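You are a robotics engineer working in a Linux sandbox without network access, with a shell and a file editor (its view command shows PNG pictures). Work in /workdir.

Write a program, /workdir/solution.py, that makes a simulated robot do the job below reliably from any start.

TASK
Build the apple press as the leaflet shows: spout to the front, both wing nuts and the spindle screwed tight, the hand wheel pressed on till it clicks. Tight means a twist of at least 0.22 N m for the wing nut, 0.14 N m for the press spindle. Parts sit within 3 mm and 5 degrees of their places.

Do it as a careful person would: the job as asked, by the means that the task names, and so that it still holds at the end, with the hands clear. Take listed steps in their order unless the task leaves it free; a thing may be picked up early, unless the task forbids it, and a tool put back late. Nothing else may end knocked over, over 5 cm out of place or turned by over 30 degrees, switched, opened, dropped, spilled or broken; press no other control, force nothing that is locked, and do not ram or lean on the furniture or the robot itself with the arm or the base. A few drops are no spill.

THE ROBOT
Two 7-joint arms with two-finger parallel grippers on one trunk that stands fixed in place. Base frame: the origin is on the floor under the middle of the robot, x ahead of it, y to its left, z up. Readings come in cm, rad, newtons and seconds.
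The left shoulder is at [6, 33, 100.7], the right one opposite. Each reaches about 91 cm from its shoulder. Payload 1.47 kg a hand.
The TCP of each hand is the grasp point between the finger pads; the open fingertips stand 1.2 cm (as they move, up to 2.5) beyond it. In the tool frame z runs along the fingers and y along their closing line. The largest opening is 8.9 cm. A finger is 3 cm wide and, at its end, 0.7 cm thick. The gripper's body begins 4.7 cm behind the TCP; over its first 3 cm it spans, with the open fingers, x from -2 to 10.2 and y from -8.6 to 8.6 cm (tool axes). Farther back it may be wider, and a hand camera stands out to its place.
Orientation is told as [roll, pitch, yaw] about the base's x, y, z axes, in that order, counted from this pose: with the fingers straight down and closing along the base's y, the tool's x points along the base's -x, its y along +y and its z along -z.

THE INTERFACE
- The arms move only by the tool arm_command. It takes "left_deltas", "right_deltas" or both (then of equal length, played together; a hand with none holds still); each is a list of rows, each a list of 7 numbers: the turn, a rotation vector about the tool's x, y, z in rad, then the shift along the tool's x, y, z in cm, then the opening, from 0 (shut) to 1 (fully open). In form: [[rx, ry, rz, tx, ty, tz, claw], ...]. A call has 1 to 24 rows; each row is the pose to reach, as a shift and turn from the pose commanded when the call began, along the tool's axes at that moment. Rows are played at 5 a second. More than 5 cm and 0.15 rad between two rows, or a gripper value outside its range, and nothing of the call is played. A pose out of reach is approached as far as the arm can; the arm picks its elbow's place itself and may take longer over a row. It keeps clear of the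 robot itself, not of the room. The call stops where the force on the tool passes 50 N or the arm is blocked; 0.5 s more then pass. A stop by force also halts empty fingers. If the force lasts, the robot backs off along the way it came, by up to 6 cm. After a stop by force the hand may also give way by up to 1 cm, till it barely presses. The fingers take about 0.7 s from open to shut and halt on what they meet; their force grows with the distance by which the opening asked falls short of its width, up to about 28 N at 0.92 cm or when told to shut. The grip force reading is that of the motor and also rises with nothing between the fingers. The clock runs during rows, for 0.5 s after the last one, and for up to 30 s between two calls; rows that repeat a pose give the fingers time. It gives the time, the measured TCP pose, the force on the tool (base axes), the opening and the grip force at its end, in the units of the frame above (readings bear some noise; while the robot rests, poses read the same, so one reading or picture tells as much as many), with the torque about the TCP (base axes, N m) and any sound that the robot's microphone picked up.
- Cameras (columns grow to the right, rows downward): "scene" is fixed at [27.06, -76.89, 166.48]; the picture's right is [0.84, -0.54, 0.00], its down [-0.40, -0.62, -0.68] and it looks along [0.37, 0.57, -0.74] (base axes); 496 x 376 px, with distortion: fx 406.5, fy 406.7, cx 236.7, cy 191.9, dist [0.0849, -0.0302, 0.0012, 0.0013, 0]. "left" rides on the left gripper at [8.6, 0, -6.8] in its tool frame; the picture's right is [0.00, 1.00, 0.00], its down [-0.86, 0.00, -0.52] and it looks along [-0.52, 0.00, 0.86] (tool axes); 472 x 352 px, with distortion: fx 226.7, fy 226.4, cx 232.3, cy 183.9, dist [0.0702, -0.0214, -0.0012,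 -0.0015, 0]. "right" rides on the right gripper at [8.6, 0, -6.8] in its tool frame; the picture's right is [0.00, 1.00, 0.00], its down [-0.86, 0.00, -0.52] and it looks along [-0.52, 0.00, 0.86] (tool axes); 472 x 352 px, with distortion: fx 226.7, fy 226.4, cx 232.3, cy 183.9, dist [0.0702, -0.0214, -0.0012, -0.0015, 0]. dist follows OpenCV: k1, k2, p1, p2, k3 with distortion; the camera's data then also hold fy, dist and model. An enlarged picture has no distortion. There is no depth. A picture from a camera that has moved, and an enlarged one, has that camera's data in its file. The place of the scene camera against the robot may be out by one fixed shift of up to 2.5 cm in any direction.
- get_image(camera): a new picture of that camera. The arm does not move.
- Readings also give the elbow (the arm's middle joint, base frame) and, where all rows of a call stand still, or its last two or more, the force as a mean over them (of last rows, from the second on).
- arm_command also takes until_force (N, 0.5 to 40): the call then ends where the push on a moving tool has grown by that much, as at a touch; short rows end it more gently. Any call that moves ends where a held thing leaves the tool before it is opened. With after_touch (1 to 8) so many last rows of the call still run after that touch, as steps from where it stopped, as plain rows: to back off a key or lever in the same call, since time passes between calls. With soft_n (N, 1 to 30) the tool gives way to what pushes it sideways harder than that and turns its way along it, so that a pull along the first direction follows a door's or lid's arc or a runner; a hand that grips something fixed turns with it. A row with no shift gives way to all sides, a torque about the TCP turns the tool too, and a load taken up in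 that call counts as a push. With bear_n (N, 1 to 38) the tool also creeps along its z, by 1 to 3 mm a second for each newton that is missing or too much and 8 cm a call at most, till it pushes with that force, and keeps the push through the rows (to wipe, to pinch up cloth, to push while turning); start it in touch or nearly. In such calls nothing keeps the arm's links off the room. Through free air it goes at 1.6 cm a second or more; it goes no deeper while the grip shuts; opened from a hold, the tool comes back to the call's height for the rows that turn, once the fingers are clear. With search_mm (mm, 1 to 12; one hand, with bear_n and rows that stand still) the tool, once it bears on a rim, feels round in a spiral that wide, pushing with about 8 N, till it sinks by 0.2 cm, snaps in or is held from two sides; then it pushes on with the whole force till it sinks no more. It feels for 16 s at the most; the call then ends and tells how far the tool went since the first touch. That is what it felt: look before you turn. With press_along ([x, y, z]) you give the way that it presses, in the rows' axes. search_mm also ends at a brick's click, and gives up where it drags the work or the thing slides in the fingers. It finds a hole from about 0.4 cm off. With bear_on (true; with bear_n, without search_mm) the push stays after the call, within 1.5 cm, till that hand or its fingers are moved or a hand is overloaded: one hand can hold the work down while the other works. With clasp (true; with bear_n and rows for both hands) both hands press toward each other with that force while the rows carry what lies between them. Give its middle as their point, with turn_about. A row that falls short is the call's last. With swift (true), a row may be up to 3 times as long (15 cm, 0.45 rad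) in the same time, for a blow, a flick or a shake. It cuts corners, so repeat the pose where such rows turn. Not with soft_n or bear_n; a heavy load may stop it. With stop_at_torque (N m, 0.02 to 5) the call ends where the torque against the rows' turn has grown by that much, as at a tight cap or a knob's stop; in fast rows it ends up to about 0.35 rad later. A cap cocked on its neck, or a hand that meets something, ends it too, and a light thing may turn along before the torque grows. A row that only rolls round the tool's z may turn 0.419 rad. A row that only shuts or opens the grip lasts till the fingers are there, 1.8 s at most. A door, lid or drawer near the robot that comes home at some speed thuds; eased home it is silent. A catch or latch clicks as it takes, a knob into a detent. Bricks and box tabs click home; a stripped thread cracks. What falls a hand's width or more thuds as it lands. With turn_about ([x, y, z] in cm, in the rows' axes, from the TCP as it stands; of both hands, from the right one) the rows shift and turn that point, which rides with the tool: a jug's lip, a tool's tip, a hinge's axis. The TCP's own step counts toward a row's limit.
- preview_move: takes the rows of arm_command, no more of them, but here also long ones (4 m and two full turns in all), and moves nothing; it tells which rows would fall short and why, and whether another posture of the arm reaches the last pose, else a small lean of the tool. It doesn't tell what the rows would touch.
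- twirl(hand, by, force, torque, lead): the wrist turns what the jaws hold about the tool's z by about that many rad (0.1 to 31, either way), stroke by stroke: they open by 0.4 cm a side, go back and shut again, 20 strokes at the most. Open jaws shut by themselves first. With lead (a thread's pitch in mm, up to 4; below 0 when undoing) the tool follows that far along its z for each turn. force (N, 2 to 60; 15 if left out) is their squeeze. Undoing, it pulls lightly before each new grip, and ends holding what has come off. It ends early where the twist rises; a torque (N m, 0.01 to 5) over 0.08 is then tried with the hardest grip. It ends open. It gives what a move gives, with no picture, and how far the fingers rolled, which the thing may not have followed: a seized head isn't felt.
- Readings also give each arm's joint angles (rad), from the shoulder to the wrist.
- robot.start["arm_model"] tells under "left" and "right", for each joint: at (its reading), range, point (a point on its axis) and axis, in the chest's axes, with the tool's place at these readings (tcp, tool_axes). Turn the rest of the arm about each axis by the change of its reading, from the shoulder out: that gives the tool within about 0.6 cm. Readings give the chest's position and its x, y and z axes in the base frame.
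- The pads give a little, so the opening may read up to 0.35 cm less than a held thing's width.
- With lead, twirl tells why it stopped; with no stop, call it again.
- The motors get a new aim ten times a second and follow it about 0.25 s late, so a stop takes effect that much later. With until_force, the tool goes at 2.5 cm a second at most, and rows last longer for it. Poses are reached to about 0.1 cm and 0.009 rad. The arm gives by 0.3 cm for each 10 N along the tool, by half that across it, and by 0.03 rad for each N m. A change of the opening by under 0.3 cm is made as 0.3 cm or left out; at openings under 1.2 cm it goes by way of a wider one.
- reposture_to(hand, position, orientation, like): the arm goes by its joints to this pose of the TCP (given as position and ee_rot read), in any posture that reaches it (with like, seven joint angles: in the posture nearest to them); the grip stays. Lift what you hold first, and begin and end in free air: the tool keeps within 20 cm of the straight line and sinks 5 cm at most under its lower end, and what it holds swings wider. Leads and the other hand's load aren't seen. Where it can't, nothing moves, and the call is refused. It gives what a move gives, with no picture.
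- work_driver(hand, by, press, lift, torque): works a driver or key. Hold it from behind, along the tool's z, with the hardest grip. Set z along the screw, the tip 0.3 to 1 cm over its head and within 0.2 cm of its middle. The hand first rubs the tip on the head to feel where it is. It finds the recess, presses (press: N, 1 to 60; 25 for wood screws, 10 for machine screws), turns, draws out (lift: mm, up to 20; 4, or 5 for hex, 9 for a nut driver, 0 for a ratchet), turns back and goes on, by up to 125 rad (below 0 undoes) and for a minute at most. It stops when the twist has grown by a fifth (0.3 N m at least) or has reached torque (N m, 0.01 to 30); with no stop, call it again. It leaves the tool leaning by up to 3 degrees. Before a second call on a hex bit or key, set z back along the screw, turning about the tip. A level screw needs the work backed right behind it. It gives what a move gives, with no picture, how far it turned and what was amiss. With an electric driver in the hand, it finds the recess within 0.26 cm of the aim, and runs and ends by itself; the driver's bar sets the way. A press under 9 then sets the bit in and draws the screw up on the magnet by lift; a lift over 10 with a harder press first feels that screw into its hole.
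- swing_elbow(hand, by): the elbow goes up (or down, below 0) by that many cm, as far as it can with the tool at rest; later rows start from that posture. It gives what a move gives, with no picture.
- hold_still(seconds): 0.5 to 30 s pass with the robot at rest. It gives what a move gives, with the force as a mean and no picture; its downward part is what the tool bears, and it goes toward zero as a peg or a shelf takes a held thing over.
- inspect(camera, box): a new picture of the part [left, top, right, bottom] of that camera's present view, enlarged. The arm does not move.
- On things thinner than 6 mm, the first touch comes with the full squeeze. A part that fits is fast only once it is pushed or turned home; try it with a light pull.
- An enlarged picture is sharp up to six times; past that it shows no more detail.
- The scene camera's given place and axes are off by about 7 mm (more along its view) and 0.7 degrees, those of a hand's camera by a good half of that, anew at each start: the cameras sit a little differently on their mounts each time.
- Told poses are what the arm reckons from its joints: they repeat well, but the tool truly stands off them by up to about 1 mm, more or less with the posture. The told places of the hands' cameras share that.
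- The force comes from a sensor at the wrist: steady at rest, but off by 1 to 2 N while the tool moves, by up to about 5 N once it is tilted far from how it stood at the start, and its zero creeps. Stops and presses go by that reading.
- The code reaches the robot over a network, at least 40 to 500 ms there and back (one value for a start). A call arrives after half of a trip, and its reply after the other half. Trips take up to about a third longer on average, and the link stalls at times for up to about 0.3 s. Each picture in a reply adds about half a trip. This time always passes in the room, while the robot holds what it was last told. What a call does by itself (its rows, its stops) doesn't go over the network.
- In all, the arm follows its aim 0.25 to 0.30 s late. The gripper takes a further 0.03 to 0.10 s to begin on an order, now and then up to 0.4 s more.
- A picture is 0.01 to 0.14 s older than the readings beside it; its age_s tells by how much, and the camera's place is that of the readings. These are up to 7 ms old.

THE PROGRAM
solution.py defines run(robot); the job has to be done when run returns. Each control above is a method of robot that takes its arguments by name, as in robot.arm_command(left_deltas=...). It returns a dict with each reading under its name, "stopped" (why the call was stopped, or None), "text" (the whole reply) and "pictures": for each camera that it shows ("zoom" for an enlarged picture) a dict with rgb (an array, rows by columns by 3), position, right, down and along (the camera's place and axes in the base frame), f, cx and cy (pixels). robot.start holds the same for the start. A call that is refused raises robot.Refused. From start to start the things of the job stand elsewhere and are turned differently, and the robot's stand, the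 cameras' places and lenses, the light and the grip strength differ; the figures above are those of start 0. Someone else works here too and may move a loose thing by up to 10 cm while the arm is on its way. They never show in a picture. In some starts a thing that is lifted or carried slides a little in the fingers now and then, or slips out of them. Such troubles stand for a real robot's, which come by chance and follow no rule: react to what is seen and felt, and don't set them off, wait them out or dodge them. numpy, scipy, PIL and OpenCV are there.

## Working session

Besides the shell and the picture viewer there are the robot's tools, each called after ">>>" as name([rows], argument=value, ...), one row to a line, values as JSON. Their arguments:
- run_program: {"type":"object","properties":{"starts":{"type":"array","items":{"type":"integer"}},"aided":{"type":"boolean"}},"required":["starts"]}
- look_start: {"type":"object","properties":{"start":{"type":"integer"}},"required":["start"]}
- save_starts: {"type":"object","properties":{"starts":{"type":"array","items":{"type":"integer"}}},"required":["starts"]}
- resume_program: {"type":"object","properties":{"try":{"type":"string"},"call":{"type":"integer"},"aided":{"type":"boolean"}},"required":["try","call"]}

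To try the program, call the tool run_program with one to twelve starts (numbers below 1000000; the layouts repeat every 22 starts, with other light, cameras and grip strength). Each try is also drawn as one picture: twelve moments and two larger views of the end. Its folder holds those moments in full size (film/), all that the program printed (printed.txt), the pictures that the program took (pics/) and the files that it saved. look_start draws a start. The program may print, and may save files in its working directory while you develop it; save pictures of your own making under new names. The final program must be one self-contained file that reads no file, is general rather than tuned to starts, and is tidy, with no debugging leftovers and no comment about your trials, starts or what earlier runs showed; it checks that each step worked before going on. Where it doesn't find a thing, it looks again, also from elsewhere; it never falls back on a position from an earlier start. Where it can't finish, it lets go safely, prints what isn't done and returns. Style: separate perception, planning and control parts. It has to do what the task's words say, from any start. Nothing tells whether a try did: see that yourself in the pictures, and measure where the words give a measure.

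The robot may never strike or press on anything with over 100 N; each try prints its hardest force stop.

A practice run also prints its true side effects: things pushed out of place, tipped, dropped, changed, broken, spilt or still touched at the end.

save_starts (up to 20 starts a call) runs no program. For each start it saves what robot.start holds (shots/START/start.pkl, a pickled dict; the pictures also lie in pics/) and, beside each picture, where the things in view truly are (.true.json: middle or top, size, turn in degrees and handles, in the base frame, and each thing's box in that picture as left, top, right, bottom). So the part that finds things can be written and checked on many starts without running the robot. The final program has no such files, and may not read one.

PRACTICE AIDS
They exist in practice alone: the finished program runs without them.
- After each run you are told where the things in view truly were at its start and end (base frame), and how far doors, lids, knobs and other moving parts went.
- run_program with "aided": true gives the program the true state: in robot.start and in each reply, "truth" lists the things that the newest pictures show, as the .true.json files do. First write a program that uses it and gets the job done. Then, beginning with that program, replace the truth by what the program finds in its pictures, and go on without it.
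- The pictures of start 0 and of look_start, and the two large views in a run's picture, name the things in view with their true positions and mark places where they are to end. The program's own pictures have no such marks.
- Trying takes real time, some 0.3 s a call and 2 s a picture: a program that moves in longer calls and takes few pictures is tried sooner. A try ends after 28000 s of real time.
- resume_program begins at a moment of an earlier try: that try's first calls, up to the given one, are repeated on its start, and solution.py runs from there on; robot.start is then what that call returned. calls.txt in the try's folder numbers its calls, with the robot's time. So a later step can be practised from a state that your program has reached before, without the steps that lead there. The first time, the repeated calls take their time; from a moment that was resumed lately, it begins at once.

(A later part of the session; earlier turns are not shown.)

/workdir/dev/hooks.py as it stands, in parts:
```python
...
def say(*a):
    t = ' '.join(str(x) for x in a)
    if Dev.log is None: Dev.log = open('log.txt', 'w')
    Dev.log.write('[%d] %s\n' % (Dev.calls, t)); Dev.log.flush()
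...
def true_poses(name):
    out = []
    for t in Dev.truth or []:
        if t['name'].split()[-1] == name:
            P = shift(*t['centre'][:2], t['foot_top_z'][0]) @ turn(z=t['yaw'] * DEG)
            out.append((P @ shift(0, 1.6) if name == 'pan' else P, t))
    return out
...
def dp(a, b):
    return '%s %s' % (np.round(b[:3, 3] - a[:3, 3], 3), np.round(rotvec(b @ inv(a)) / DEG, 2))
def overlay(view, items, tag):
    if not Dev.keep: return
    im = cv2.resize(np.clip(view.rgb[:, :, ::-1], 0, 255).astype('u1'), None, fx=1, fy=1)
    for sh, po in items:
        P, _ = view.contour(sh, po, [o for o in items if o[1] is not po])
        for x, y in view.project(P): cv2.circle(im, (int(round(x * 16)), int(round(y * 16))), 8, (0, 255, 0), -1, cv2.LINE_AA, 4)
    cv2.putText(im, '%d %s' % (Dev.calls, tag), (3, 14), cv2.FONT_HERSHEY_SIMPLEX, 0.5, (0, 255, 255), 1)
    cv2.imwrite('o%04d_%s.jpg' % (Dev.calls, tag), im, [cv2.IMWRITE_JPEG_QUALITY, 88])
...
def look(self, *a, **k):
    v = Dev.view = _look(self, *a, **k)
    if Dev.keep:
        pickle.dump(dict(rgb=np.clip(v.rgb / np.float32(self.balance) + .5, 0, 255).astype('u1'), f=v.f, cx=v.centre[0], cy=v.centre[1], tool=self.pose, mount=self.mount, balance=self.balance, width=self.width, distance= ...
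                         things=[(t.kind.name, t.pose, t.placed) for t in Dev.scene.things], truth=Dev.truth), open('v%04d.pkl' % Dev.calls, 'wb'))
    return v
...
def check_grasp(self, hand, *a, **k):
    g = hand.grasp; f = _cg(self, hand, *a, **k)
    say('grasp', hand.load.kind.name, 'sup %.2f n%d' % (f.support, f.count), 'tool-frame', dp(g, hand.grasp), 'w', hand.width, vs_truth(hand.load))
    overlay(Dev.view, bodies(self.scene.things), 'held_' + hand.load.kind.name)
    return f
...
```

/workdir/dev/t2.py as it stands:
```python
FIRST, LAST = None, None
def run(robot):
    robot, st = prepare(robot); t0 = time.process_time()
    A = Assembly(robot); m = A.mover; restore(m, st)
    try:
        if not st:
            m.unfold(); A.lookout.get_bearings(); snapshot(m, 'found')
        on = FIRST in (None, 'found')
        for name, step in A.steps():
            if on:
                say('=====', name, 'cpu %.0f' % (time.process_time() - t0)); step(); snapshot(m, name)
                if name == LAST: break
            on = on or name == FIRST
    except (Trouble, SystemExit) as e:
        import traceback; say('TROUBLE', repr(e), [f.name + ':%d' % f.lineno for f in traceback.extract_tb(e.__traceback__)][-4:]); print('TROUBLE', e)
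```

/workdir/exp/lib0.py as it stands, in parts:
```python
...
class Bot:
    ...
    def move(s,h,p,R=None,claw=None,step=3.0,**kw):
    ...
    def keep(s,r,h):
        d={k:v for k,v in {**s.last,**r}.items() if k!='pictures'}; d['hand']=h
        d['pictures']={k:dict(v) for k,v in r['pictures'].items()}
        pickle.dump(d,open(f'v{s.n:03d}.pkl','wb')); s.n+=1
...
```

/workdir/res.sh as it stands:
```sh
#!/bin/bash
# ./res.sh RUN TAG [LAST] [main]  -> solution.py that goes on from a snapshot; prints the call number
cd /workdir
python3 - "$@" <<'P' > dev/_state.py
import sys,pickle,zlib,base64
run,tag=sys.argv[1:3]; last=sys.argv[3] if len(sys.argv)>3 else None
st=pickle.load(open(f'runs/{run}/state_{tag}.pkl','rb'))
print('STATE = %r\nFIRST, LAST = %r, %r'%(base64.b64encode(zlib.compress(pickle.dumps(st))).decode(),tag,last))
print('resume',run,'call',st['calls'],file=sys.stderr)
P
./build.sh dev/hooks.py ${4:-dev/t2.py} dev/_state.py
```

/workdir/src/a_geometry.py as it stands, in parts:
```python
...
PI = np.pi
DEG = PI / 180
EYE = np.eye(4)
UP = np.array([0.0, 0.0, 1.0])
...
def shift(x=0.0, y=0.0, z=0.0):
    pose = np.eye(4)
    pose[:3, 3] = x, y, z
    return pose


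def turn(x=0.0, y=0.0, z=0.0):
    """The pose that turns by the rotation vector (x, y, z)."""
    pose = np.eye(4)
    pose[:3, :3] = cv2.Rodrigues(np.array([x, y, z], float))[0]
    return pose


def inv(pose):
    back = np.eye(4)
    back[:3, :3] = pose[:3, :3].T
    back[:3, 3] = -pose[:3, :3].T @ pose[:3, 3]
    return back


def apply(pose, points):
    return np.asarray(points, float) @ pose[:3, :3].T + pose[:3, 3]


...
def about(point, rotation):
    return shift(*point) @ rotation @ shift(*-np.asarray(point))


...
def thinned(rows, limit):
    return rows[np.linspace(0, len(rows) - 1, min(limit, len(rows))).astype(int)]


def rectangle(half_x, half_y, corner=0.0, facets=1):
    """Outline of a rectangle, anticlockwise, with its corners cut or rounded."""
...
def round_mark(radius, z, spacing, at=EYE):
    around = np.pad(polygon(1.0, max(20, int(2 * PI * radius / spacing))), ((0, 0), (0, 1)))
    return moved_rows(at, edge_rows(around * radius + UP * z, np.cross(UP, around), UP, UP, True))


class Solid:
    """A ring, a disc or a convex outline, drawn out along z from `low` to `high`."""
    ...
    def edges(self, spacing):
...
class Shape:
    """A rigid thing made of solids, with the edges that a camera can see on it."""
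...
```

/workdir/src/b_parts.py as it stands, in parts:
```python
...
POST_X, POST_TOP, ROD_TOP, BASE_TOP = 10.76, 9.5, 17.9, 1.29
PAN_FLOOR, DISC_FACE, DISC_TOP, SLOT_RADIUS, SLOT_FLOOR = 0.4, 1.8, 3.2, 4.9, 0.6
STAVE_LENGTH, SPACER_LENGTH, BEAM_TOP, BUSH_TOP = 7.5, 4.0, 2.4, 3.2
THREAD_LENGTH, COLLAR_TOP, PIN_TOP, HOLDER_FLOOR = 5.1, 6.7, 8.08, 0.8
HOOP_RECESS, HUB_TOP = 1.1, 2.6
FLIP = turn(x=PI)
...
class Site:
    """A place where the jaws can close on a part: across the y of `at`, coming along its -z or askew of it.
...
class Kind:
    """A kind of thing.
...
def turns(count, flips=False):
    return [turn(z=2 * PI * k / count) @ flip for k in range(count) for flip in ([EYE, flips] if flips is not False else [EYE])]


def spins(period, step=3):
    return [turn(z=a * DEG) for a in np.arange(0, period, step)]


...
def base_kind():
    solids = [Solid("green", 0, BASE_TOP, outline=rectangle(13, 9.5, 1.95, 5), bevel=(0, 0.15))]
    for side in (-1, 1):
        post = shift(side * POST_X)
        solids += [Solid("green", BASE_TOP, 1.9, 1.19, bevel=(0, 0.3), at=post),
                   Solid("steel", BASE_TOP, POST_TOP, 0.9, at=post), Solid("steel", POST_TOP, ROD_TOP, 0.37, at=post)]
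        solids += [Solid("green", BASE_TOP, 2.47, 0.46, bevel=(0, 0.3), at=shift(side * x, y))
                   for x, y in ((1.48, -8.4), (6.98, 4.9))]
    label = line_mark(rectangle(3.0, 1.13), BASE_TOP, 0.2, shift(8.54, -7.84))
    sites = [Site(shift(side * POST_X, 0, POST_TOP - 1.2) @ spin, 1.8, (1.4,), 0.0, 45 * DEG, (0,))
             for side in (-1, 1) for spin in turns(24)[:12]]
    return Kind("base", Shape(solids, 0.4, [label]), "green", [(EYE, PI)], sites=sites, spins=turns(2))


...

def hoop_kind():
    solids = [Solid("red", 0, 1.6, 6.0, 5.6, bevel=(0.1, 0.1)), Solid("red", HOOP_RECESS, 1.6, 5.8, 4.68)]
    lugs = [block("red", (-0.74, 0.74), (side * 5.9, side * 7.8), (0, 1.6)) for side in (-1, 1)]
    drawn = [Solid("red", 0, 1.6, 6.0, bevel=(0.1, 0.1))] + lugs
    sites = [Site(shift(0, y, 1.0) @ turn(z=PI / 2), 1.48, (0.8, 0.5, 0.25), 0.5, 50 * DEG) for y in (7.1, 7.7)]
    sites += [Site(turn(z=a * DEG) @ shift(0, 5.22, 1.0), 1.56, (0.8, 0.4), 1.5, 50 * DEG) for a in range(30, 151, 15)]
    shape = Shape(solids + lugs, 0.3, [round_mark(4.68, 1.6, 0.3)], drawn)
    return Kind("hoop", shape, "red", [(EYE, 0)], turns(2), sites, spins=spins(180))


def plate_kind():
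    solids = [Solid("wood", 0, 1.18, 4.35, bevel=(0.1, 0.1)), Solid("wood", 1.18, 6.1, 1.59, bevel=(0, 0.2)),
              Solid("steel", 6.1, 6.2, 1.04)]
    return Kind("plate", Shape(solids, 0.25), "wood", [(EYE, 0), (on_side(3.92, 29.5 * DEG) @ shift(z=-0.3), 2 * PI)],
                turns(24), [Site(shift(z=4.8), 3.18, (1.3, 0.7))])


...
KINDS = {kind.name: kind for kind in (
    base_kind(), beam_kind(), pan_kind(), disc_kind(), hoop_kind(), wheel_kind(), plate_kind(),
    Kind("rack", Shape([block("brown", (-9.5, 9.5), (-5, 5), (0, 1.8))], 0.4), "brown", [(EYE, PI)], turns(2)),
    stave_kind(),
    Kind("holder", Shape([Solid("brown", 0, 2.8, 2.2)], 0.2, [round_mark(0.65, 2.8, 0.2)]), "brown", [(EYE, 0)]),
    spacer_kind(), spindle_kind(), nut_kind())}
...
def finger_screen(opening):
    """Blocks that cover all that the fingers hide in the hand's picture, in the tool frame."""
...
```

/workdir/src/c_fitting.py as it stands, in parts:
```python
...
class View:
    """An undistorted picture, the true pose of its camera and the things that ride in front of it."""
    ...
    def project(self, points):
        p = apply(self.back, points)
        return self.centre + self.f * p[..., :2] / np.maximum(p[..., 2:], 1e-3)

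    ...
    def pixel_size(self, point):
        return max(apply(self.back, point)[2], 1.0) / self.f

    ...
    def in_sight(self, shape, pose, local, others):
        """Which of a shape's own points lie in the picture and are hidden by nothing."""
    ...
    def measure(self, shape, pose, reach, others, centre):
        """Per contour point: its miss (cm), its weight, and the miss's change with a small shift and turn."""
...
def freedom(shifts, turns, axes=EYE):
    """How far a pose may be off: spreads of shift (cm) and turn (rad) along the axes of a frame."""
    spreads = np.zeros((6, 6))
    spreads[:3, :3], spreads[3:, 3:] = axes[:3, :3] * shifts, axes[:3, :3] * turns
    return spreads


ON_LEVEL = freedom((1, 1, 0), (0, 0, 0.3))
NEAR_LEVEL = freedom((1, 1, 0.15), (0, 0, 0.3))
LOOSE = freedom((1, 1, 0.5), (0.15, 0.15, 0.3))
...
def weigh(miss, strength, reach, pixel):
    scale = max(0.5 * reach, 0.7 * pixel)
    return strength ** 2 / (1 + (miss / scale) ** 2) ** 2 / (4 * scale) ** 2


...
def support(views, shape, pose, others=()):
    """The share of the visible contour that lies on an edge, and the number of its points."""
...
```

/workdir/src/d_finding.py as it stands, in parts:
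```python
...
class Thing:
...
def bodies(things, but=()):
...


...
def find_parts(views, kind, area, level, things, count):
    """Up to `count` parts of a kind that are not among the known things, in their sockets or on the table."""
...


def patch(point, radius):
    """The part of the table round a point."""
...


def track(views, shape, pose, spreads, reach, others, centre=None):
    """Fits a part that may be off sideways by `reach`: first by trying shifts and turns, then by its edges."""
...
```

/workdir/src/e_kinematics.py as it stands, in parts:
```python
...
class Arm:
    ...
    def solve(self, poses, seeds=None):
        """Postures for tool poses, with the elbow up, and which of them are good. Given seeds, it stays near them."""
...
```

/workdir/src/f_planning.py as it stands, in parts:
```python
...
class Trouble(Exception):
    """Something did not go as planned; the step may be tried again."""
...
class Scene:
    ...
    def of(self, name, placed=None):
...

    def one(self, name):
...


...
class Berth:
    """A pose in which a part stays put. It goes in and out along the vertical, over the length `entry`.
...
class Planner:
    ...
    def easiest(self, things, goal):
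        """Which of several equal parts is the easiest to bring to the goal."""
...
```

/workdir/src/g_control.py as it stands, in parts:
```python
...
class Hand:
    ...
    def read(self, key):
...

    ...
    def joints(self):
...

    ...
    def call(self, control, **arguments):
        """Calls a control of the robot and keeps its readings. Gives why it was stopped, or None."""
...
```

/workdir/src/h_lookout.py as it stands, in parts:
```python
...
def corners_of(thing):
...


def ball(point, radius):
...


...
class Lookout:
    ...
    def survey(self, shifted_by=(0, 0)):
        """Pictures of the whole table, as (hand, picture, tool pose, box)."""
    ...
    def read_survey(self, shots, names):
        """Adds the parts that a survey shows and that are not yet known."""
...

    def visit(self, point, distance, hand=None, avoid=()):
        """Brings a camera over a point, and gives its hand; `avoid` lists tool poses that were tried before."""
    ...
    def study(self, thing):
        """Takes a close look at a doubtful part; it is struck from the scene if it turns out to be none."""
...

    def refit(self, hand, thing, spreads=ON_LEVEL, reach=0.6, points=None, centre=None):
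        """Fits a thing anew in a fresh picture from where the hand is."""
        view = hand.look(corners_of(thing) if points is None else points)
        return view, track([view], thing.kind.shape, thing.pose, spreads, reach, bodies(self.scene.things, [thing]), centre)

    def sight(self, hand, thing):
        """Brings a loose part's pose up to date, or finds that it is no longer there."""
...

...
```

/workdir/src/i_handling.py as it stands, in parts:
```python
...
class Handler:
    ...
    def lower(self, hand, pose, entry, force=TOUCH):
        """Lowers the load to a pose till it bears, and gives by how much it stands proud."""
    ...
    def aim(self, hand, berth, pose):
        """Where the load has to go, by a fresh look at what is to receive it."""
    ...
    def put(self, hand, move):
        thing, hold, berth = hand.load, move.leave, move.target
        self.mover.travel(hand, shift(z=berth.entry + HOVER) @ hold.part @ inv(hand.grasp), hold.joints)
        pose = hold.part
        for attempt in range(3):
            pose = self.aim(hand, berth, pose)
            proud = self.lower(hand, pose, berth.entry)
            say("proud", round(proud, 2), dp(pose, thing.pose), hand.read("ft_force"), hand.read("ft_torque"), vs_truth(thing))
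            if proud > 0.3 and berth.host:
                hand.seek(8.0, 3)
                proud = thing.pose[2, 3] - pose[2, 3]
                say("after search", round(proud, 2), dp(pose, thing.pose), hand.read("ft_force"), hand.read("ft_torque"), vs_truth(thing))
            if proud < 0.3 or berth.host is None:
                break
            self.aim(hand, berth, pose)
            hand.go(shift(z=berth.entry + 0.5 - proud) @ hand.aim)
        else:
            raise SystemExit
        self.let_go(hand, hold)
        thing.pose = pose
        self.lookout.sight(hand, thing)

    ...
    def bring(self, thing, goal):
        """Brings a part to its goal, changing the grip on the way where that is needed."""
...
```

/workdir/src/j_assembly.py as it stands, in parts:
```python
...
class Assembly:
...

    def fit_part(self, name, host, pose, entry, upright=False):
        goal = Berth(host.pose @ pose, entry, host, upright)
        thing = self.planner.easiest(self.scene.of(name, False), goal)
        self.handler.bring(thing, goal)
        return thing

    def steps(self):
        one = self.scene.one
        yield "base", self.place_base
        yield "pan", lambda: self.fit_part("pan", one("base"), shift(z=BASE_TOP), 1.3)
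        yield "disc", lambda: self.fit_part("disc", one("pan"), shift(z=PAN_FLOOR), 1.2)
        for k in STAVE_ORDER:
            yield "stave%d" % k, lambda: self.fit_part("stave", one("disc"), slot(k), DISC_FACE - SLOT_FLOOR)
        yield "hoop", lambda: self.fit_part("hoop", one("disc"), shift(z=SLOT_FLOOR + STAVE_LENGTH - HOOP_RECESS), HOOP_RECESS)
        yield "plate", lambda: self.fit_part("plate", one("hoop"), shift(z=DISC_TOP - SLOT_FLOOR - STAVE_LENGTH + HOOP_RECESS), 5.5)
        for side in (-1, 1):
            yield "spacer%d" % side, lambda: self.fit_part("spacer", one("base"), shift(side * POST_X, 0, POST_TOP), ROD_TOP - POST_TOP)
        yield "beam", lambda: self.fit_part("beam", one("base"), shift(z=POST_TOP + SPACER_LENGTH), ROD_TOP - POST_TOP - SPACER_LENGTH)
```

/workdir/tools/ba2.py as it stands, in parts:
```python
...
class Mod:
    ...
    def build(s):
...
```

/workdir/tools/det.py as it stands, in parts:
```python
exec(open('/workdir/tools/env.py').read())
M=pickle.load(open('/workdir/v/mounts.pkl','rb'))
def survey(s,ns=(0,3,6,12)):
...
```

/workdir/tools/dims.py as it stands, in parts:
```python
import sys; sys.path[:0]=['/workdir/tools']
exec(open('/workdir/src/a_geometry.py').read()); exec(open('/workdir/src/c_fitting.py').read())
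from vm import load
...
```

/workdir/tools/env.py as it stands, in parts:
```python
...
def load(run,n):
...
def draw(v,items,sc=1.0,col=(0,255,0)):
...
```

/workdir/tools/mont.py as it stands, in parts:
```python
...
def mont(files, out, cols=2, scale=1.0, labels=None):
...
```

View /workdir/v/a.png

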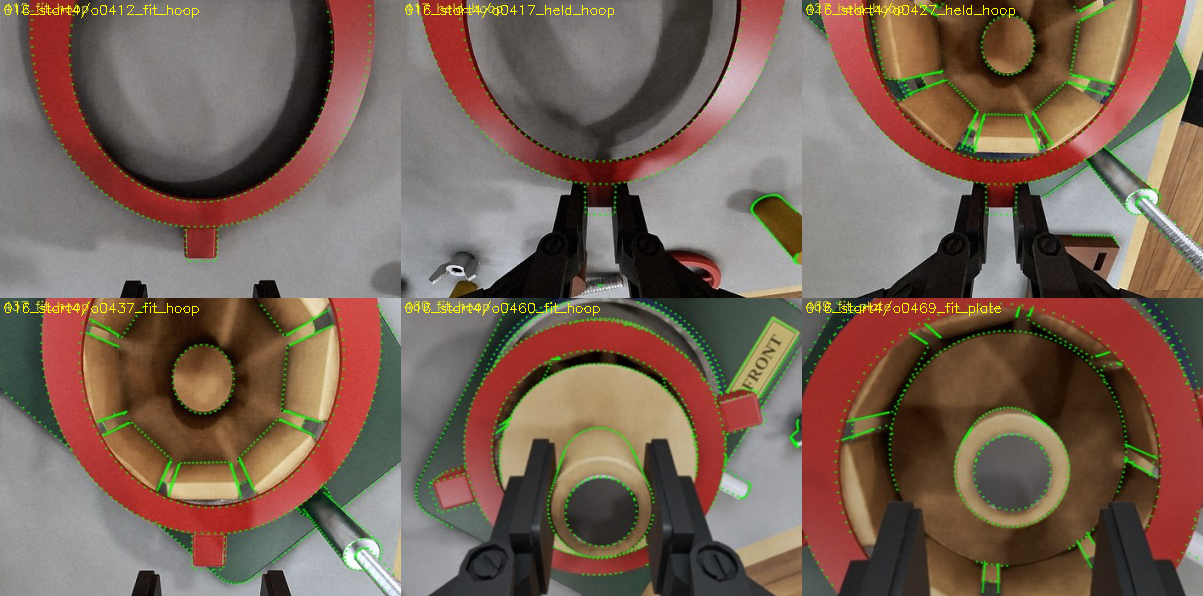

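```bash
cd /workdir && cat >> tools/env.py <<'E'
def vload(run,n):
    d=pickle.load(open(glob.glob(f'/workdir/runs/{run}*/v{n:04d}.pkl')[0],'rb'))
    v=View(d,d['tool']@d['mount'],[(finger_screen(round(d['width'],1)),d['tool'])],1.0,d['distance']); v.d=d
    v.rgb=v.rgb*np.float32(d['balance']); v.things=[Thing(KINDS[k],p,pl) for k,p,pl in d['things']]; return v
def bgr(v,gamma=1.0): return (255*(np.clip(v.rgb[:,:,::-1],0,255)/255)**gamma).astype('u1')
E
python3 - <<'E'
exec(open('/workdir/tools/env.py').read())
a=cv2.resize(bgr(vload('016',417),.6)[60:260,100:450],None,fx=1.7,fy=1.7,interpolation=cv2.INTER_CUBIC)
b=cv2.resize(bgr(vload('016',412),.6)[120:320,100:450],None,fx=1.7,fy=1.7,interpolation=cv2.INTER_CUBIC)
c=cv2.resize(bgr(vload('016',437),.6)[130:330,80:430],None,fx=1.7,fy=1.7,interpolation=cv2.INTER_CUBIC)
d=cv2.resize(bgr(vload('016',488),.6),None,fx=1,fy=1,interpolation=cv2.INTER_CUBIC)
mont([a,b,c,d],'v/a.png',2,1)
E
```

```text
(no output)
```

View /workdir/v/a.png

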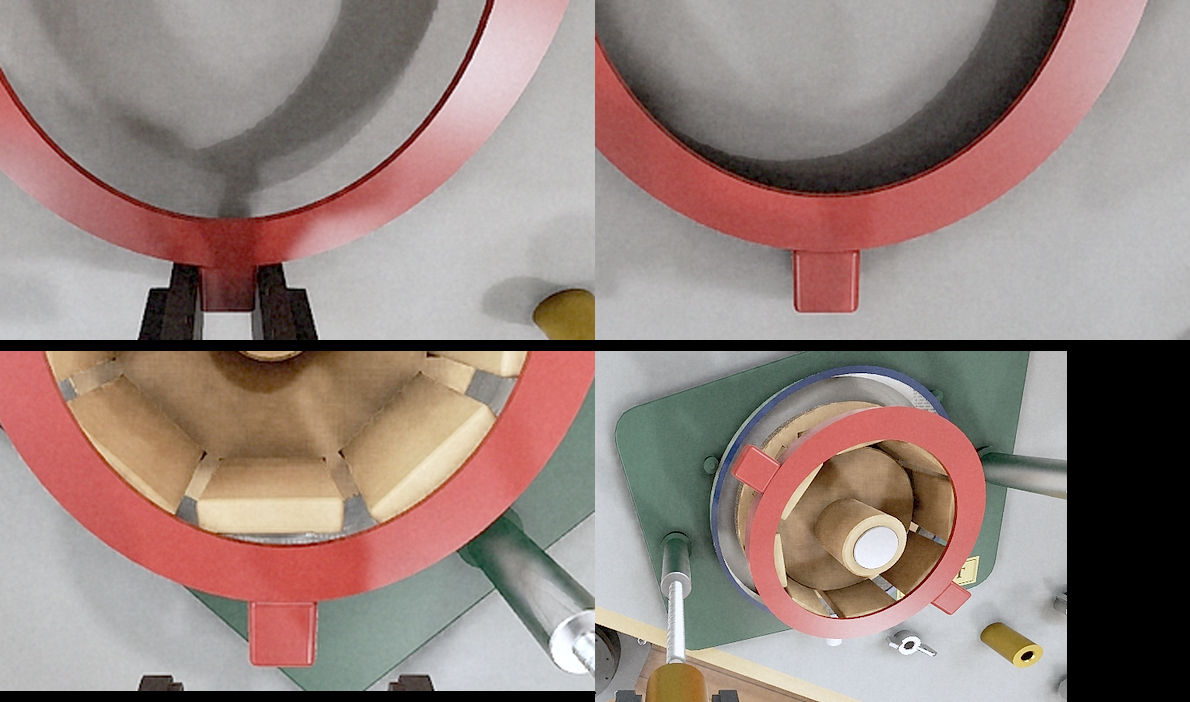

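```bash
cd /workdir && cat > tools/refine.py <<'E'
"""refine(build, p0, [(view, pose, others, spreads)]) : joint Gauss-Newton over dims and per-view poses"""
exec(open('/workdir/tools/env.py').read())
def refine(build,p0,obs,sig=0.1,rounds=(0.2,0.15,0.1,0.08,0.06,0.06)):
    names=list(p0); p=np.array([p0[n] for n in names],float); q0=p.copy(); poses=[o[1] for o in obs]; tot=[np.zeros(6) for o in obs]
    for win in rounds:
        S=build(**dict(zip(names,p))); D=[]
        for k in range(len(p)):
            for e in (1e-4,-1e-4):
                pp=p.copy(); pp[k]+=e; E=build(**dict(zip(names,pp))).edges
                if len(E)==len(S.edges): D.append((E[:,:3]-S.edges[:,:3])/e); break
        D=np.stack(D,-1); S.edges=np.hstack([S.edges,np.arange(len(S.edges))[:,None]])
        n=len(p); H=np.eye(n)/sig**2; g=(q0-p)/sig**2; keep=[]
        for i,(v,_,others,sp) in enumerate(obs):
            pose=poses[i]; rows=S.edges; sight=apply(inv(pose),v.eye)-rows[:,:3]
            a,b=(sight*rows[:,6:9]).sum(1)>0,(sight*rows[:,9:12]).sum(1)>0
            rows=thinned(rows[(a^b)|(a&(rows[:,12]>0))],2000); idx=rows[v.in_sight(S,pose,rows[:,:3],others),13].astype(int)
            mid=apply(pose,S.middle); miss,st,ch=v.measure(S,pose,win,others,mid)
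            if not len(miss): keep.append(None); continue
            w=weigh(miss,st,win,v.pixel_size(mid)); Jd=np.einsum('ij,ijk->ik',ch[:,:3]@pose[:3,:3],D[idx]); Jp=ch@sp
            A=np.eye(6)+Jp.T@(Jp*w[:,None]); B=Jp.T@(Jd*w[:,None]); c=Jp.T@(w*miss)-tot[i]
            Ai=np.linalg.inv(A); H+=Jd.T@(Jd*w[:,None])-B.T@Ai@B; g+=Jd.T@(w*miss)-B.T@Ai@c; keep.append((Ai,B,c,mid))
        d=np.linalg.solve(H,g); p+=d
        for i,k in enumerate(keep):
            if k:
                s=k[0]@(k[2]-k[1]@d); tot[i]+=s; m=obs[i][3]@s; poses[i]=shift(*m[:3])@about(k[3],turn(*m[3:]))@poses[i]
    S=build(**dict(zip(names,p))); sd=np.sqrt(np.diag(np.linalg.inv(H)))
    print(' '.join('%s=%.3f(%.0f)'%(a,b,c*1000) for a,b,c in zip(names,p,sd)))
    print(' support',np.round([support([o[0]],S,po,o[2])[0] for o,po in zip(obs,poses)],2))
    return S,poses
def observe(run,n,name,z=None,spreads=freedom((1,1,0.04),(0.002,0.002,0.3)),pose=None):
    v=vload(run,n); ts=[t for t in v.things if t.kind.name==name]
    t=min(ts,key=lambda t:np.linalg.norm(v.project(t.middle)-v.size/2)); others=bodies(v.things,[t]); pose=t.pose if pose is None else pose
    if z is not None: pose=shift(z=z-pose[2,3])@pose
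    return v,track([v],t.kind.shape,pose,ON_LEVEL,0.6,others).pose,others,spreads
E
python3 - <<'E'
exec(open('/workdir/tools/refine.py').read())
def hoop(R,H,r,t,lw,le,lt,lb,lv):
    solids=[Solid("red",0,H,R,R-.2),Solid("red",H-t,H,R-.1,r)]
    lugs=[Solid("red",lb,lt,outline=rectangle(lw,(le-5.7)/2,0.1),bevel=(lv,lv),at=s@shift(0,(le+5.7)/2)) for s in turns(2)]
    S=Shape(solids+lugs,0.3,[round_mark(r,H,0.3)],[Solid("red",0,H,R)]+lugs)
    ring=Solid("red",H-t,H,R,r).edges(0.3); ring=ring[(np.hypot(ring[:,0],ring[:,1])<r+.1)&(ring[:,2]<H-t+1e-6)]
    S.edges=np.vstack([S.edges,ring]); return S
obs=[observe('016',412,'hoop',74.0)]+[observe('016',n,'hoop',82.4) for n in (437,455,460,463,469,488,508,532)]
M=pickle.load(open('v/mounts.pkl','rb'))
S,P=refine(hoop,dict(R=6,H=1.6,r=4.7,t=.2,lw=.8,le=7.8,lt=1.4,lb=.2,lv=.1),obs)
mont([draw(o[0],[(S,p)]+[],1) for o,p in zip(obs,P)][:2]+[draw(o[0],[(S,p)],1) for o,p in zip(obs,P)][6:8],'v/a.png',2,1.1)
E
```

```text
R=6.036(24) H=1.640(61) r=4.701(20) t=0.222(39) lw=0.805(22) le=7.807(50) lt=1.411(85) lb=0.192(96) lv=0.081(85)
 support [0.88 0.96 0.84 0.88 0.89 0.94 0.89 0.88 0.75]
```

View /workdir/v/a.png

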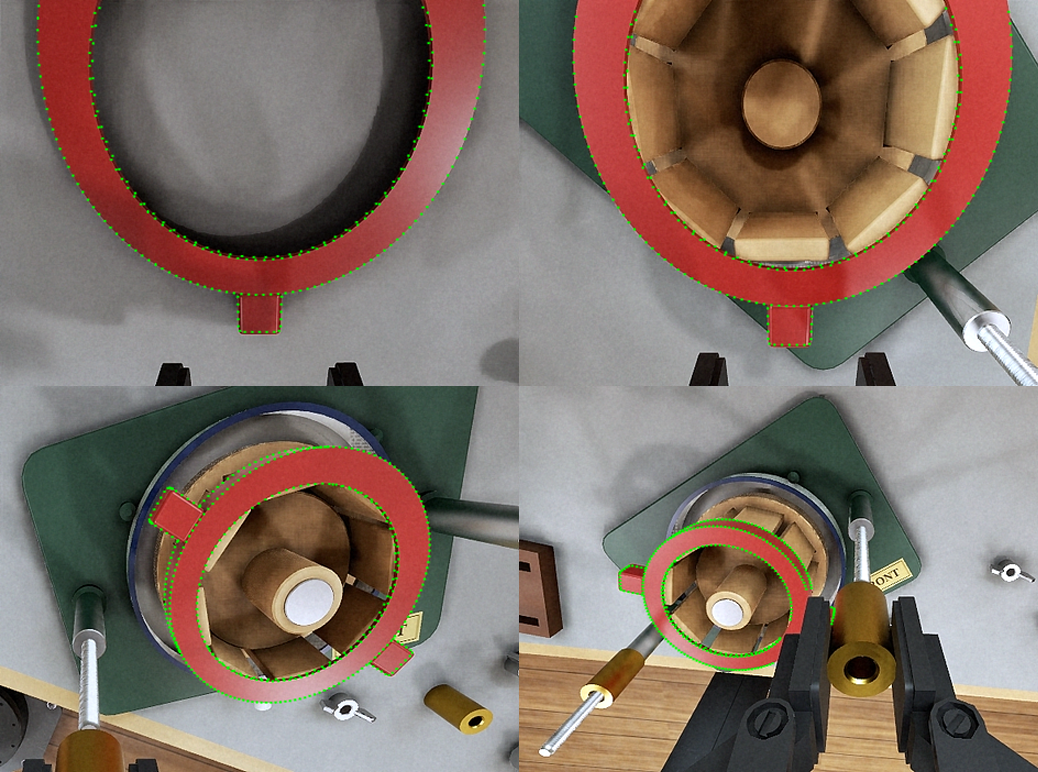

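```bash
cd /workdir && python3 - <<'E'
import json
T={}
for t in json.load(open('/workdir/shots/1/pics/000_scene.true.json'))['things']: T[t['name']]={k:v for k,v in t.items() if k in('size','foot_top_z','handles')}
print(T)
p='/workdir/src/b_parts.py'; s=open(p).read()
old=s[s.index("def hoop_kind"):s.index("def plate_kind")]
new='''def hoop_kind():
    wall, flange = Solid("red", 0, 1.63, 6.03, 5.8), Solid("red", HOOP_RECESS, 1.63, 6.0, 4.7)
    lugs = [Solid("red", 0.2, 1.4, outline=rectangle(0.8, 1.05, 0.1), bevel=(0.08, 0.08), at=spin @ shift(0, 6.75)) for spin in turns(2)]
    opening = flange.edges(0.3)
    opening = opening[(np.hypot(opening[:, 0], opening[:, 1]) < 5) & (opening[:, 12] > 0)]
    shape = Shape([wall, flange] + lugs, 0.3, [opening], [Solid("red", 0, 1.63, 6.03)] + lugs)
    sites = [Site(shift(0, y, 1.0) @ turn(z=PI / 2), 1.6, (0.8, 0.5, 0.25), 0.5, 50 * DEG) for y in (7.1, 7.7)]
    sites += [Site(turn(z=a * DEG) @ shift(0, 5.34, 1.0), 1.45, (0.8, 0.4), 3.0, 50 * DEG) for a in range(30, 151, 15)]
    return Kind("hoop", shape, "red", [(EYE, 0)], turns(2), sites, spins=spins(180))


'''
s=s.replace(old,new).replace("HOOP_RECESS, HUB_TOP = 1.1, 2.6","HOOP_RECESS, HUB_TOP = 1.4, 2.6"); open(p,'w').write(s)
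p='/workdir/src/c_fitting.py'; s=open(p).read()
s=s.replace("NEAR_LEVEL = freedom((1, 1, 0.15), (0, 0, 0.3))","NEAR_LEVEL = freedom((1, 1, 0.05), (0, 0, 0.01))"); open(p,'w').write(s)
p='/workdir/src/i_handling.py'; s=open(p).read()
s=s.replace('''        thing.pose = pose
        self.lookout.sight(hand, thing)''','''        thing.pose = pose @ inv(hold.part) @ berth.pose
        self.lookout.sight(hand, thing)''')
s=s.replace('''        pose = hold.part
        for attempt in range(3):''','''        pose = hold.part
        if thing.kind.name in EXPERIMENTS:
            return EXPERIMENTS[thing.kind.name](self, hand, move)
        for attempt in range(3):''')
open(p,'w').write(s)
p='/workdir/src/j_assembly.py'; s=open(p).read()
s=s.replace('''self.fit_part("plate", one("hoop"), shift(z=DISC_TOP - SLOT_FLOOR - STAVE_LENGTH + HOOP_RECESS), 5.5)''','''self.fit_part("plate", one("base"), inv(one("base").pose) @ one("disc").pose @ shift(z=DISC_TOP), 5.2)''')
s+='''        for side in (-1, 1):
            yield "nut%d" % side, lambda: self.fit_part("nut", one("base"), shift(side * POST_X, 0, ROD_TOP), 0, True)
        yield "spindle", lambda: self.fit_part("spindle", one("beam"), shift(z=BUSH_TOP), 0, True)
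        yield "wheel", lambda: self.fit_part("wheel", one("beam"), shift(z=BUSH_TOP + COLLAR_TOP - THREAD_LENGTH), 1.4, True)
'''
open(p,'w').write(s)
open('/workdir/dev/hooks.py','a').write('EXPERIMENTS = {}\n')
E
cat > dev/e2.py <<'E'
def x_nut(H, hand, move):
    thing, hold, berth = hand.load, move.leave, move.target
    pose = H.aim(hand, berth, hold.part)
    def st(tag): say(tag, dp(pose, thing.pose), 'w', hand.width, hand.read("ft_force"), hand.read("ft_torque"), 'j7 %.2f' % hand.joints[6], [(t['centre'], t['yaw'], t['tilt']) for _, t in true_poses('nut')])
    H.lower(hand, pose, 0.0); st('touch')
    H.lookout.check_grasp(hand)
    for by in (3.14, 6.28, 12.56):
        hand.call('twirl', hand=hand.name, by=by, lead=1.25); hand.aim = hand.pose; st('twirl %.1f' % by)
        overlay(hand.look(corners_of(thing), 2), [], 'nut')
    raise SystemExit
EXPERIMENTS['nut'] = x_nut
E
cat dev/t2.py dev/e2.py > dev/_m.py; ./res.sh 016_start4 stave4 nut1 dev/_m.py
```

```text
{'apple press base': {'size': [26.0, 19.0, 17.9], 'foot_top_z': [74.0, 91.9]}, 'juice pan': {'size': [16.0, 19.2, 2.4], 'foot_top_z': [74.0, 76.4]}, 'basket disc': {'size': [12.6, 12.6, 3.2], 'foot_top_z': [74.0, 77.2]}, 'basket stave': {'size': [3.2, 0.8, 7.5], 'foot_top_z': [74.6, 82.1]}, 'basket hoop': {'size': [12.0, 15.6, 1.6], 'foot_top_z': [74.0, 75.6]}, 'pressing plate': {'size': [8.7, 8.7, 6.2], 'foot_top_z': [74.0, 80.2]}, 'cross beam': {'size': [25.2, 3.4, 3.2], 'foot_top_z': [74.0, 77.2]}, 'brass spacer': {'size': [2.2, 2.1, 4.0], 'foot_top_z': [74.0, 78.0]}}
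2283 solution.pyresume 016_start4 call 408
```

>>> resume_program(try="016_start4", call=408, aided=true)

```text
start 4: the program ran to its end; ended at 1450 s after 114 calls; force stops 0; side effects: none; picture: runs/017_start4/film.png
truly, at the start (base frame, cm): apple press base middle [72.5, -18.5, 82.9], turned 0.0 degrees; juice pan middle [82.3, 7.8, 75.2], turned -96.0 degrees; basket disc middle [79.3, -40.0, 75.6], turned -84.0 degrees; basket stave middle [57.0, 19.8, 78.3], turned -97.0 degrees; basket stave middle [56.5, 15.2, 78.3], turned -97.0 degrees; basket stave middle [55.9, 10.6, 78.3], turned -97.0 degrees; basket stave middle [55.4, 6.1, 78.3], turned -97.0 degrees; basket stave middle [63.4, 19.0, 78.3], turned -97.0 degrees; basket stave middle [62.8, 14.4, 78.3], turned -97.0 degrees; basket stave middle [62.3, 9.9, 78.3], turned -97.0 degrees; basket stave middle [61.7, 5.3, 78.3], turned -97.0 degrees; basket hoop middle [79.2, -60.4, 74.8], turned -108.0 degrees; pressing plate middle [73.3, 29.3, 77.1], turned 94.0 degrees; cross beam middle [52.8, -21.8, 75.6], turned -91.0 degrees; brass spacer middle [61.7, -39.5, 76.0], turned 14.0 degrees; brass spacer middle [65.0, -69.5, 76.0], turned -24.0 degrees
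truly, at the end (base frame, cm): apple press base middle [65.0, -18.6, 82.9], turned -53.0 degrees; juice pan middle [63.9, -19.5, 76.5], turned -52.0 degrees; basket disc middle [65.2, -18.6, 77.3], turned -52.0 degrees; basket stave middle [68.3, -22.4, 80.0], turned -142.0 degrees; basket stave middle [69.1, -15.5, 80.0], turned 128.0 degrees; basket stave middle [65.8, -13.7, 80.0], turned 173.0 degrees; basket stave middle [62.2, -14.7, 80.0], turned -141.0 degrees; basket hoop middle [65.3, -18.6, 83.2], turned 173.0 degrees; pressing plate middle [65.3, -18.7, 82.0], turned 56.0 degrees; cross beam middle [65.1, -18.7, 89.1], turned -53.0 degrees; brass spacer middle [71.6, -27.2, 85.5], turned 20.0 degrees; brass spacer middle [58.6, -10.0, 85.5], turned 29.0 degrees; wing nut middle [58.2, -32.3, 75.1], turned -81.0 degrees; wing nut middle [74.6, -41.5, 75.1], turned -94.0 degrees; press spindle middle [59.7, -52.4, 75.2], turned -152.0 degrees; hand wheel middle [56.9, -61.2, 75.3], turned -93.0 degrees
TROUBLE the nut is not where it was
```

```bash
cd /workdir && W=400 ./lg 017 | grep -v -e 'grasp sp' -e 'refit sp' -e SNAP -e TOUCH
```

```text
[408] ===== hoop cpu 0
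[412] refit hoop sup 0.86 n198 [-0.062 -0.034 0.] [0. 0. 0.01] err [0.05 -0.06 0.04] yaw -0.3 
[417] grasp hoop sup 0.91 n179 tool-frame [-0.023 -0.012 -0.023] [-0. 0.16 -0.08] w 1.6 err [0. 0.02 0.01] yaw -0.3 
[422] grasp hoop sup 0.87 n179 tool-frame [0.001 0.005 0.005] [-0. -0.04 0.04] w 1.6 err [0.01 -0.04 -0.02] yaw 0.4 
[423] refit disc sup 0.60 n134 [0.008 -0.011 -0.001] [0. 0. -0.01] err [0.05 0.01 -0.02] yaw 0.4 
[425] proud 0.08 [0.076 -0.069 0.078] [-0.13 -0.1 -0.11] [-0.1 -0.1 0.4] [0.06 -0.01 0.01] err [0.03 -0.06 0.07] yaw 0.3 
[428] refit hoop sup 0.90 n197 [0.08 -0.03 0.] [0. 0. -0.1] err [0.03 -0.02 -0.] yaw 0.3 
[428] ===== plate cpu 11
[436] refit plate sup 0.87 n305 [0.005 -0.015 0.] [-0. 0. -0.11] err [-0.03 0. 0.02] yaw 86.3 
[440] grasp plate sup 0.81 n260 tool-frame [-0.02 -0. -0.001] [-0. -0.06 -0.01] w 3.2 err [0. -0.04 0.] yaw 86.3 
[444] grasp plate sup 0.81 n260 tool-frame [0.007 -0.002 0.001] [0. 0.03 0.02] w 3.2 err [-0.01 -0.06 0.04] yaw 87.2 
[445] refit base sup 0.65 n397 [0.065 -0.096 0.005] [0. 0. -0.22] err [0.03 -0.05 0.08] yaw 0.2 
[448] proud 0.02 [0.048 -0.04 0.021] [0.1 -0.05 0.07] [0.4 0.5 0.4] [-0.08 0.07 -0.05] err [0.06 -0.03 0.01] yaw 87.2 
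[451] refit plate sup 0.81 n292 [0.018 -0.058 0.] [0. -0. -0.9] err [0.03 -0.04 -0.01] yaw -63.7 
[451] ===== spacer-1 cpu 17
[467] refit base sup 0.72 n371 [-0. 0.1 0.022] [0. 0. 0.12] err [0.03 0.05 0.1] yaw 0.3 
[470] proud -0.02 [0.088 -0.016 -0.024] [0.03 -0.26 -0.31] [0. 0.2 0.6] [-0.01 -0.03 0.02] err [-0.02 -0.01 0.02] yaw -8.0 
[473] ===== spacer1 cpu 31
[487] refit base sup 0.78 n454 [0.062 -0.049 0.001] [0. 0. -0.12] err [0.09 -0. 0.1] yaw 0.2 
[491] proud -0.05 [0.014 -0.064 -0.047] [-0. -0.06 0.02] [-2.4 -0.1 6.] [-0.05 0.2 0.01] err [0.01 -0.03 0.] yaw -13.8 
[495] ===== beam cpu 37
[502] refit beam sup 0.84 n239 [-0.002 -0.015 0.] [0. 0. -0.07] err [0.02 0.02 0.02] yaw -0.2 
[506] grasp beam sup 0.81 n161 tool-frame [-0.003 -0.002 -0.] [-0.01 -0.01 -0.06] w 3.39 err [0.02 0.01 -0.] yaw -0.1 
[510] grasp beam sup 0.87 n166 tool-frame [-0.002 -0.003 0.] [-0. 0.01 -0.03] w 3.39 err [0.01 -0.05 0.] yaw 0.3 
[511] refit base sup 0.69 n233 [-0.048 -0.059 -0.007] [0. 0. -0.02] err [0.04 -0.06 0.09] yaw 0.2 
[514] proud -0.03 [0.028 -0.038 -0.031] [-0.16 0. 0.09] [0.6 0.8 -3.9] [-0.1 0.07 -0.07] err [-0.03 0.01 0.01] yaw 0.3 
[517] refit beam sup 0.85 n227 [0.006 -0.012 0.] [-0. 0. 0.03] err [-0.05 0.03 0.04] yaw 0.2 
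[517] ===== nut-1 cpu 41
[522] refit nut sup 0.06 n290 [-0.011 -0.003 0.] [0. 0. 1.07] 
[522] TROUBLE Lost('the nut is not where it was') ['carry:2068', 'take:2009', 'grip:1993', 'sight:1963']
```

```bash
cd /workdir
python3 - <<'E'
p='/workdir/src/b_parts.py'; s=open(p).read()
s=s.replace("1.63","1.62").replace("6.03","6.02"); open(p,'w').write(s)
p='/workdir/src/h_lookout.py'; s=open(p).read()
s=s.replace('''    def refit(self, hand''','''    def look_near(self, kind, point, radius, tried):
        """Looks for one part of a kind round a point, from a side that was not yet tried."""
        scene = self.scene
        hand = self.visit(point, 38, avoid=tried)
        tried.append(hand.pose)
        view = hand.look(ball(point, radius + kind.shape.extent))
        found = find_parts([view], kind, patch(point, radius), scene.level, scene.things + scene.decoys, 1)
        scene.things += found
        return bool(found) and self.study(found[0])

    def find(self, kind, near=None):
        """Finds the missing parts of a kind: first near a point, then all over the table."""
        def complete():
            return len(self.scene.of(kind.name)) >= kind.count

        tried = []
        for shifted_by in ((0, 0), (4, 8), (-3, -8)):
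            for _ in range(2):
                if near is not None and not complete():
                    self.look_near(kind, near * (1, 1, 0) + self.scene.level * UP, 12, tried)
            if complete():
                return
            known = list(self.scene.things)
            self.read_survey(self.survey(shifted_by), [kind.name])
            for thing in [thing for thing in self.scene.things if thing not in known]:
                self.study(thing)
        if not complete():
            raise Trouble("a %s is missing" % kind.name)

    def refit(self, hand''')
open(p,'w').write(s)
p='/workdir/src/j_assembly.py'; s=open(p).read()
old=s[s.index("    def fit_part("):s.index("    def steps(")]
new='''    def fit_part(self, name, host, pose, entry, upright=False):
        for _ in range(6):
            try:
                goal = Berth(host.pose @ pose, entry, host, upright)
                thing = self.planner.easiest(self.scene.of(name, False), goal)
                self.handler.bring(thing, goal)
                return thing
            except Lost as lost:
                say("LOST", lost)
                self.scene.things.remove(lost.thing)
                self.lookout.find(lost.thing.kind, lost.thing.middle)

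'''
s=s.replace(old,new); open(p,'w').write(s)
E
./res.sh 017_start4 beam nut1 dev/_m.py
```

```text
2318 solution.pyresume 017_start4 call 517
```

>>> resume_program(try="017_start4", call=517, aided=true)

```text
start 4: the program ran to its end; ended at 1604 s after 33 calls; force stops 0; side effects: none; picture: runs/018_start4/film.png
truly, at the start (base frame, cm): apple press base middle [72.5, -18.5, 82.9], turned 0.0 degrees; juice pan middle [82.3, 7.8, 75.2], turned -96.0 degrees; basket disc middle [79.3, -40.0, 75.6], turned -84.0 degrees; basket stave middle [57.0, 19.8, 78.3], turned -97.0 degrees; basket stave middle [56.5, 15.2, 78.3], turned -97.0 degrees; basket stave middle [55.9, 10.6, 78.3], turned -97.0 degrees; basket stave middle [55.4, 6.1, 78.3], turned -97.0 degrees; basket stave middle [63.4, 19.0, 78.3], turned -97.0 degrees; basket stave middle [62.8, 14.4, 78.3], turned -97.0 degrees; basket stave middle [62.3, 9.9, 78.3], turned -97.0 degrees; basket stave middle [61.7, 5.3, 78.3], turned -97.0 degrees; basket hoop middle [79.2, -60.4, 74.8], turned -108.0 degrees; pressing plate middle [73.3, 29.3, 77.1], turned 94.0 degrees; cross beam middle [52.8, -21.8, 75.6], turned -91.0 degrees; brass spacer middle [61.7, -39.5, 76.0], turned 14.0 degrees; brass spacer middle [65.0, -69.5, 76.0], turned -24.0 degrees
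truly, at the end (base frame, cm): apple press base middle [65.0, -18.6, 82.9], turned -53.0 degrees; juice pan middle [63.9, -19.5, 76.5], turned -52.0 degrees; basket disc middle [65.2, -18.6, 77.3], turned -52.0 degrees; basket stave middle [68.3, -22.4, 80.0], turned -142.0 degrees; basket stave middle [70.1, -19.1, 80.0], turned -97.0 degrees; basket stave middle [69.1, -15.5, 80.0], turned 128.0 degrees; basket stave middle [65.8, -13.7, 80.0], turned 173.0 degrees; basket stave middle [62.2, -14.7, 80.0], turned -141.0 degrees; basket hoop middle [65.3, -18.6, 83.2], turned 173.0 degrees; pressing plate middle [65.3, -18.7, 82.0], turned 56.0 degrees; cross beam middle [65.1, -18.7, 89.1], turned -53.0 degrees; brass spacer middle [58.6, -10.0, 85.5], turned 29.0 degrees; wing nut middle [58.5, -10.0, 91.4], turned 127.0 degrees; press spindle middle [59.7, -52.4, 75.2], turned -152.0 degrees; hand wheel middle [56.9, -61.2, 75.3], turned -93.0 degrees; stave holder middle [59.4, 12.5, 74.9], turned -97.0 degrees
TROUBLE
```

```bash
cd /workdir && W=500 ./lg 018; python3 tools/mont.py v/a.png 4 0.62 $(ls runs/018*/o*.jpg | tail -8)
```

```text
[517] ===== nut-1 cpu 0
[523] refit nut sup 0.06 n287 [-0.008 0.035 0.] [0. 0. -0.15] 
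[523] LOST the nut is not where it was
[531] refit nut sup 0.88 n288 [-0.025 0.026 0.] [-0. 0. 0.22] 
[536] grasp nut sup 0.91 n278 tool-frame [-0.03 0.001 -0.001] [-0. -0.02 -0.01] w 4.56 
[540] grasp nut sup 0.92 n278 tool-frame [-0.003 -0.001 0.] [0. -0. 0.] w 4.56 
[541] refit base sup 0.75 n256 [-0.013 0.075 0.009] [0. 0. 0.04] err [0.03 0.01 0.1] yaw 0.2 
[543] touch [0.022 -0.011 -0.558] [-0.28 0.18 -0.13] w 4.56 [0.9 -0.4 -0.3] [0.08 0.12 0.01] j7 -0.14 []
[544] grasp nut sup 0.91 n278 tool-frame [-0.005 0. 0.] [-0. -0.03 0.09] w 4.56 
[545] twirl {'hand': 'right', 'by': 3.14, 'lead': 1.25} -> fingers rolled: 3.142 | strokes: 3
[545] twirl 3.1 [-0.021 -0.006 -0.539] [-0.15 -0.18 -0.5] w 6.75 [0.9 -0.2 0.2] [0.05 0.12 0.01] j7 -0.14 []
[547] twirl {'hand': 'right', 'by': 6.28, 'lead': 1.25} -> fingers rolled: 6.283 | strokes: 4
[547] twirl 6.3 [-0.022 -0.019 -0.589] [-0.39 -0.72 -0.22] w 6.75 [1.2 0.1 0.3] [0.01 0.16 0.01] j7 -0.15 []
[549] twirl {'hand': 'right', 'by': 12.56, 'lead': 1.25} -> fingers rolled: 12.566 | strokes: 6
[549] twirl 12.6 [-0.056 -0.019 -0.849] [-0.58 -0.65 -0.1] w 6.75 [0.8 -0.4 0.1] [0.09 0.12 0.02] j7 -0.16 []
[550] TROUBLE SystemExit() ['bring:2103', 'carry:2097', 'put:2076', 'x_nut:2315']
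```

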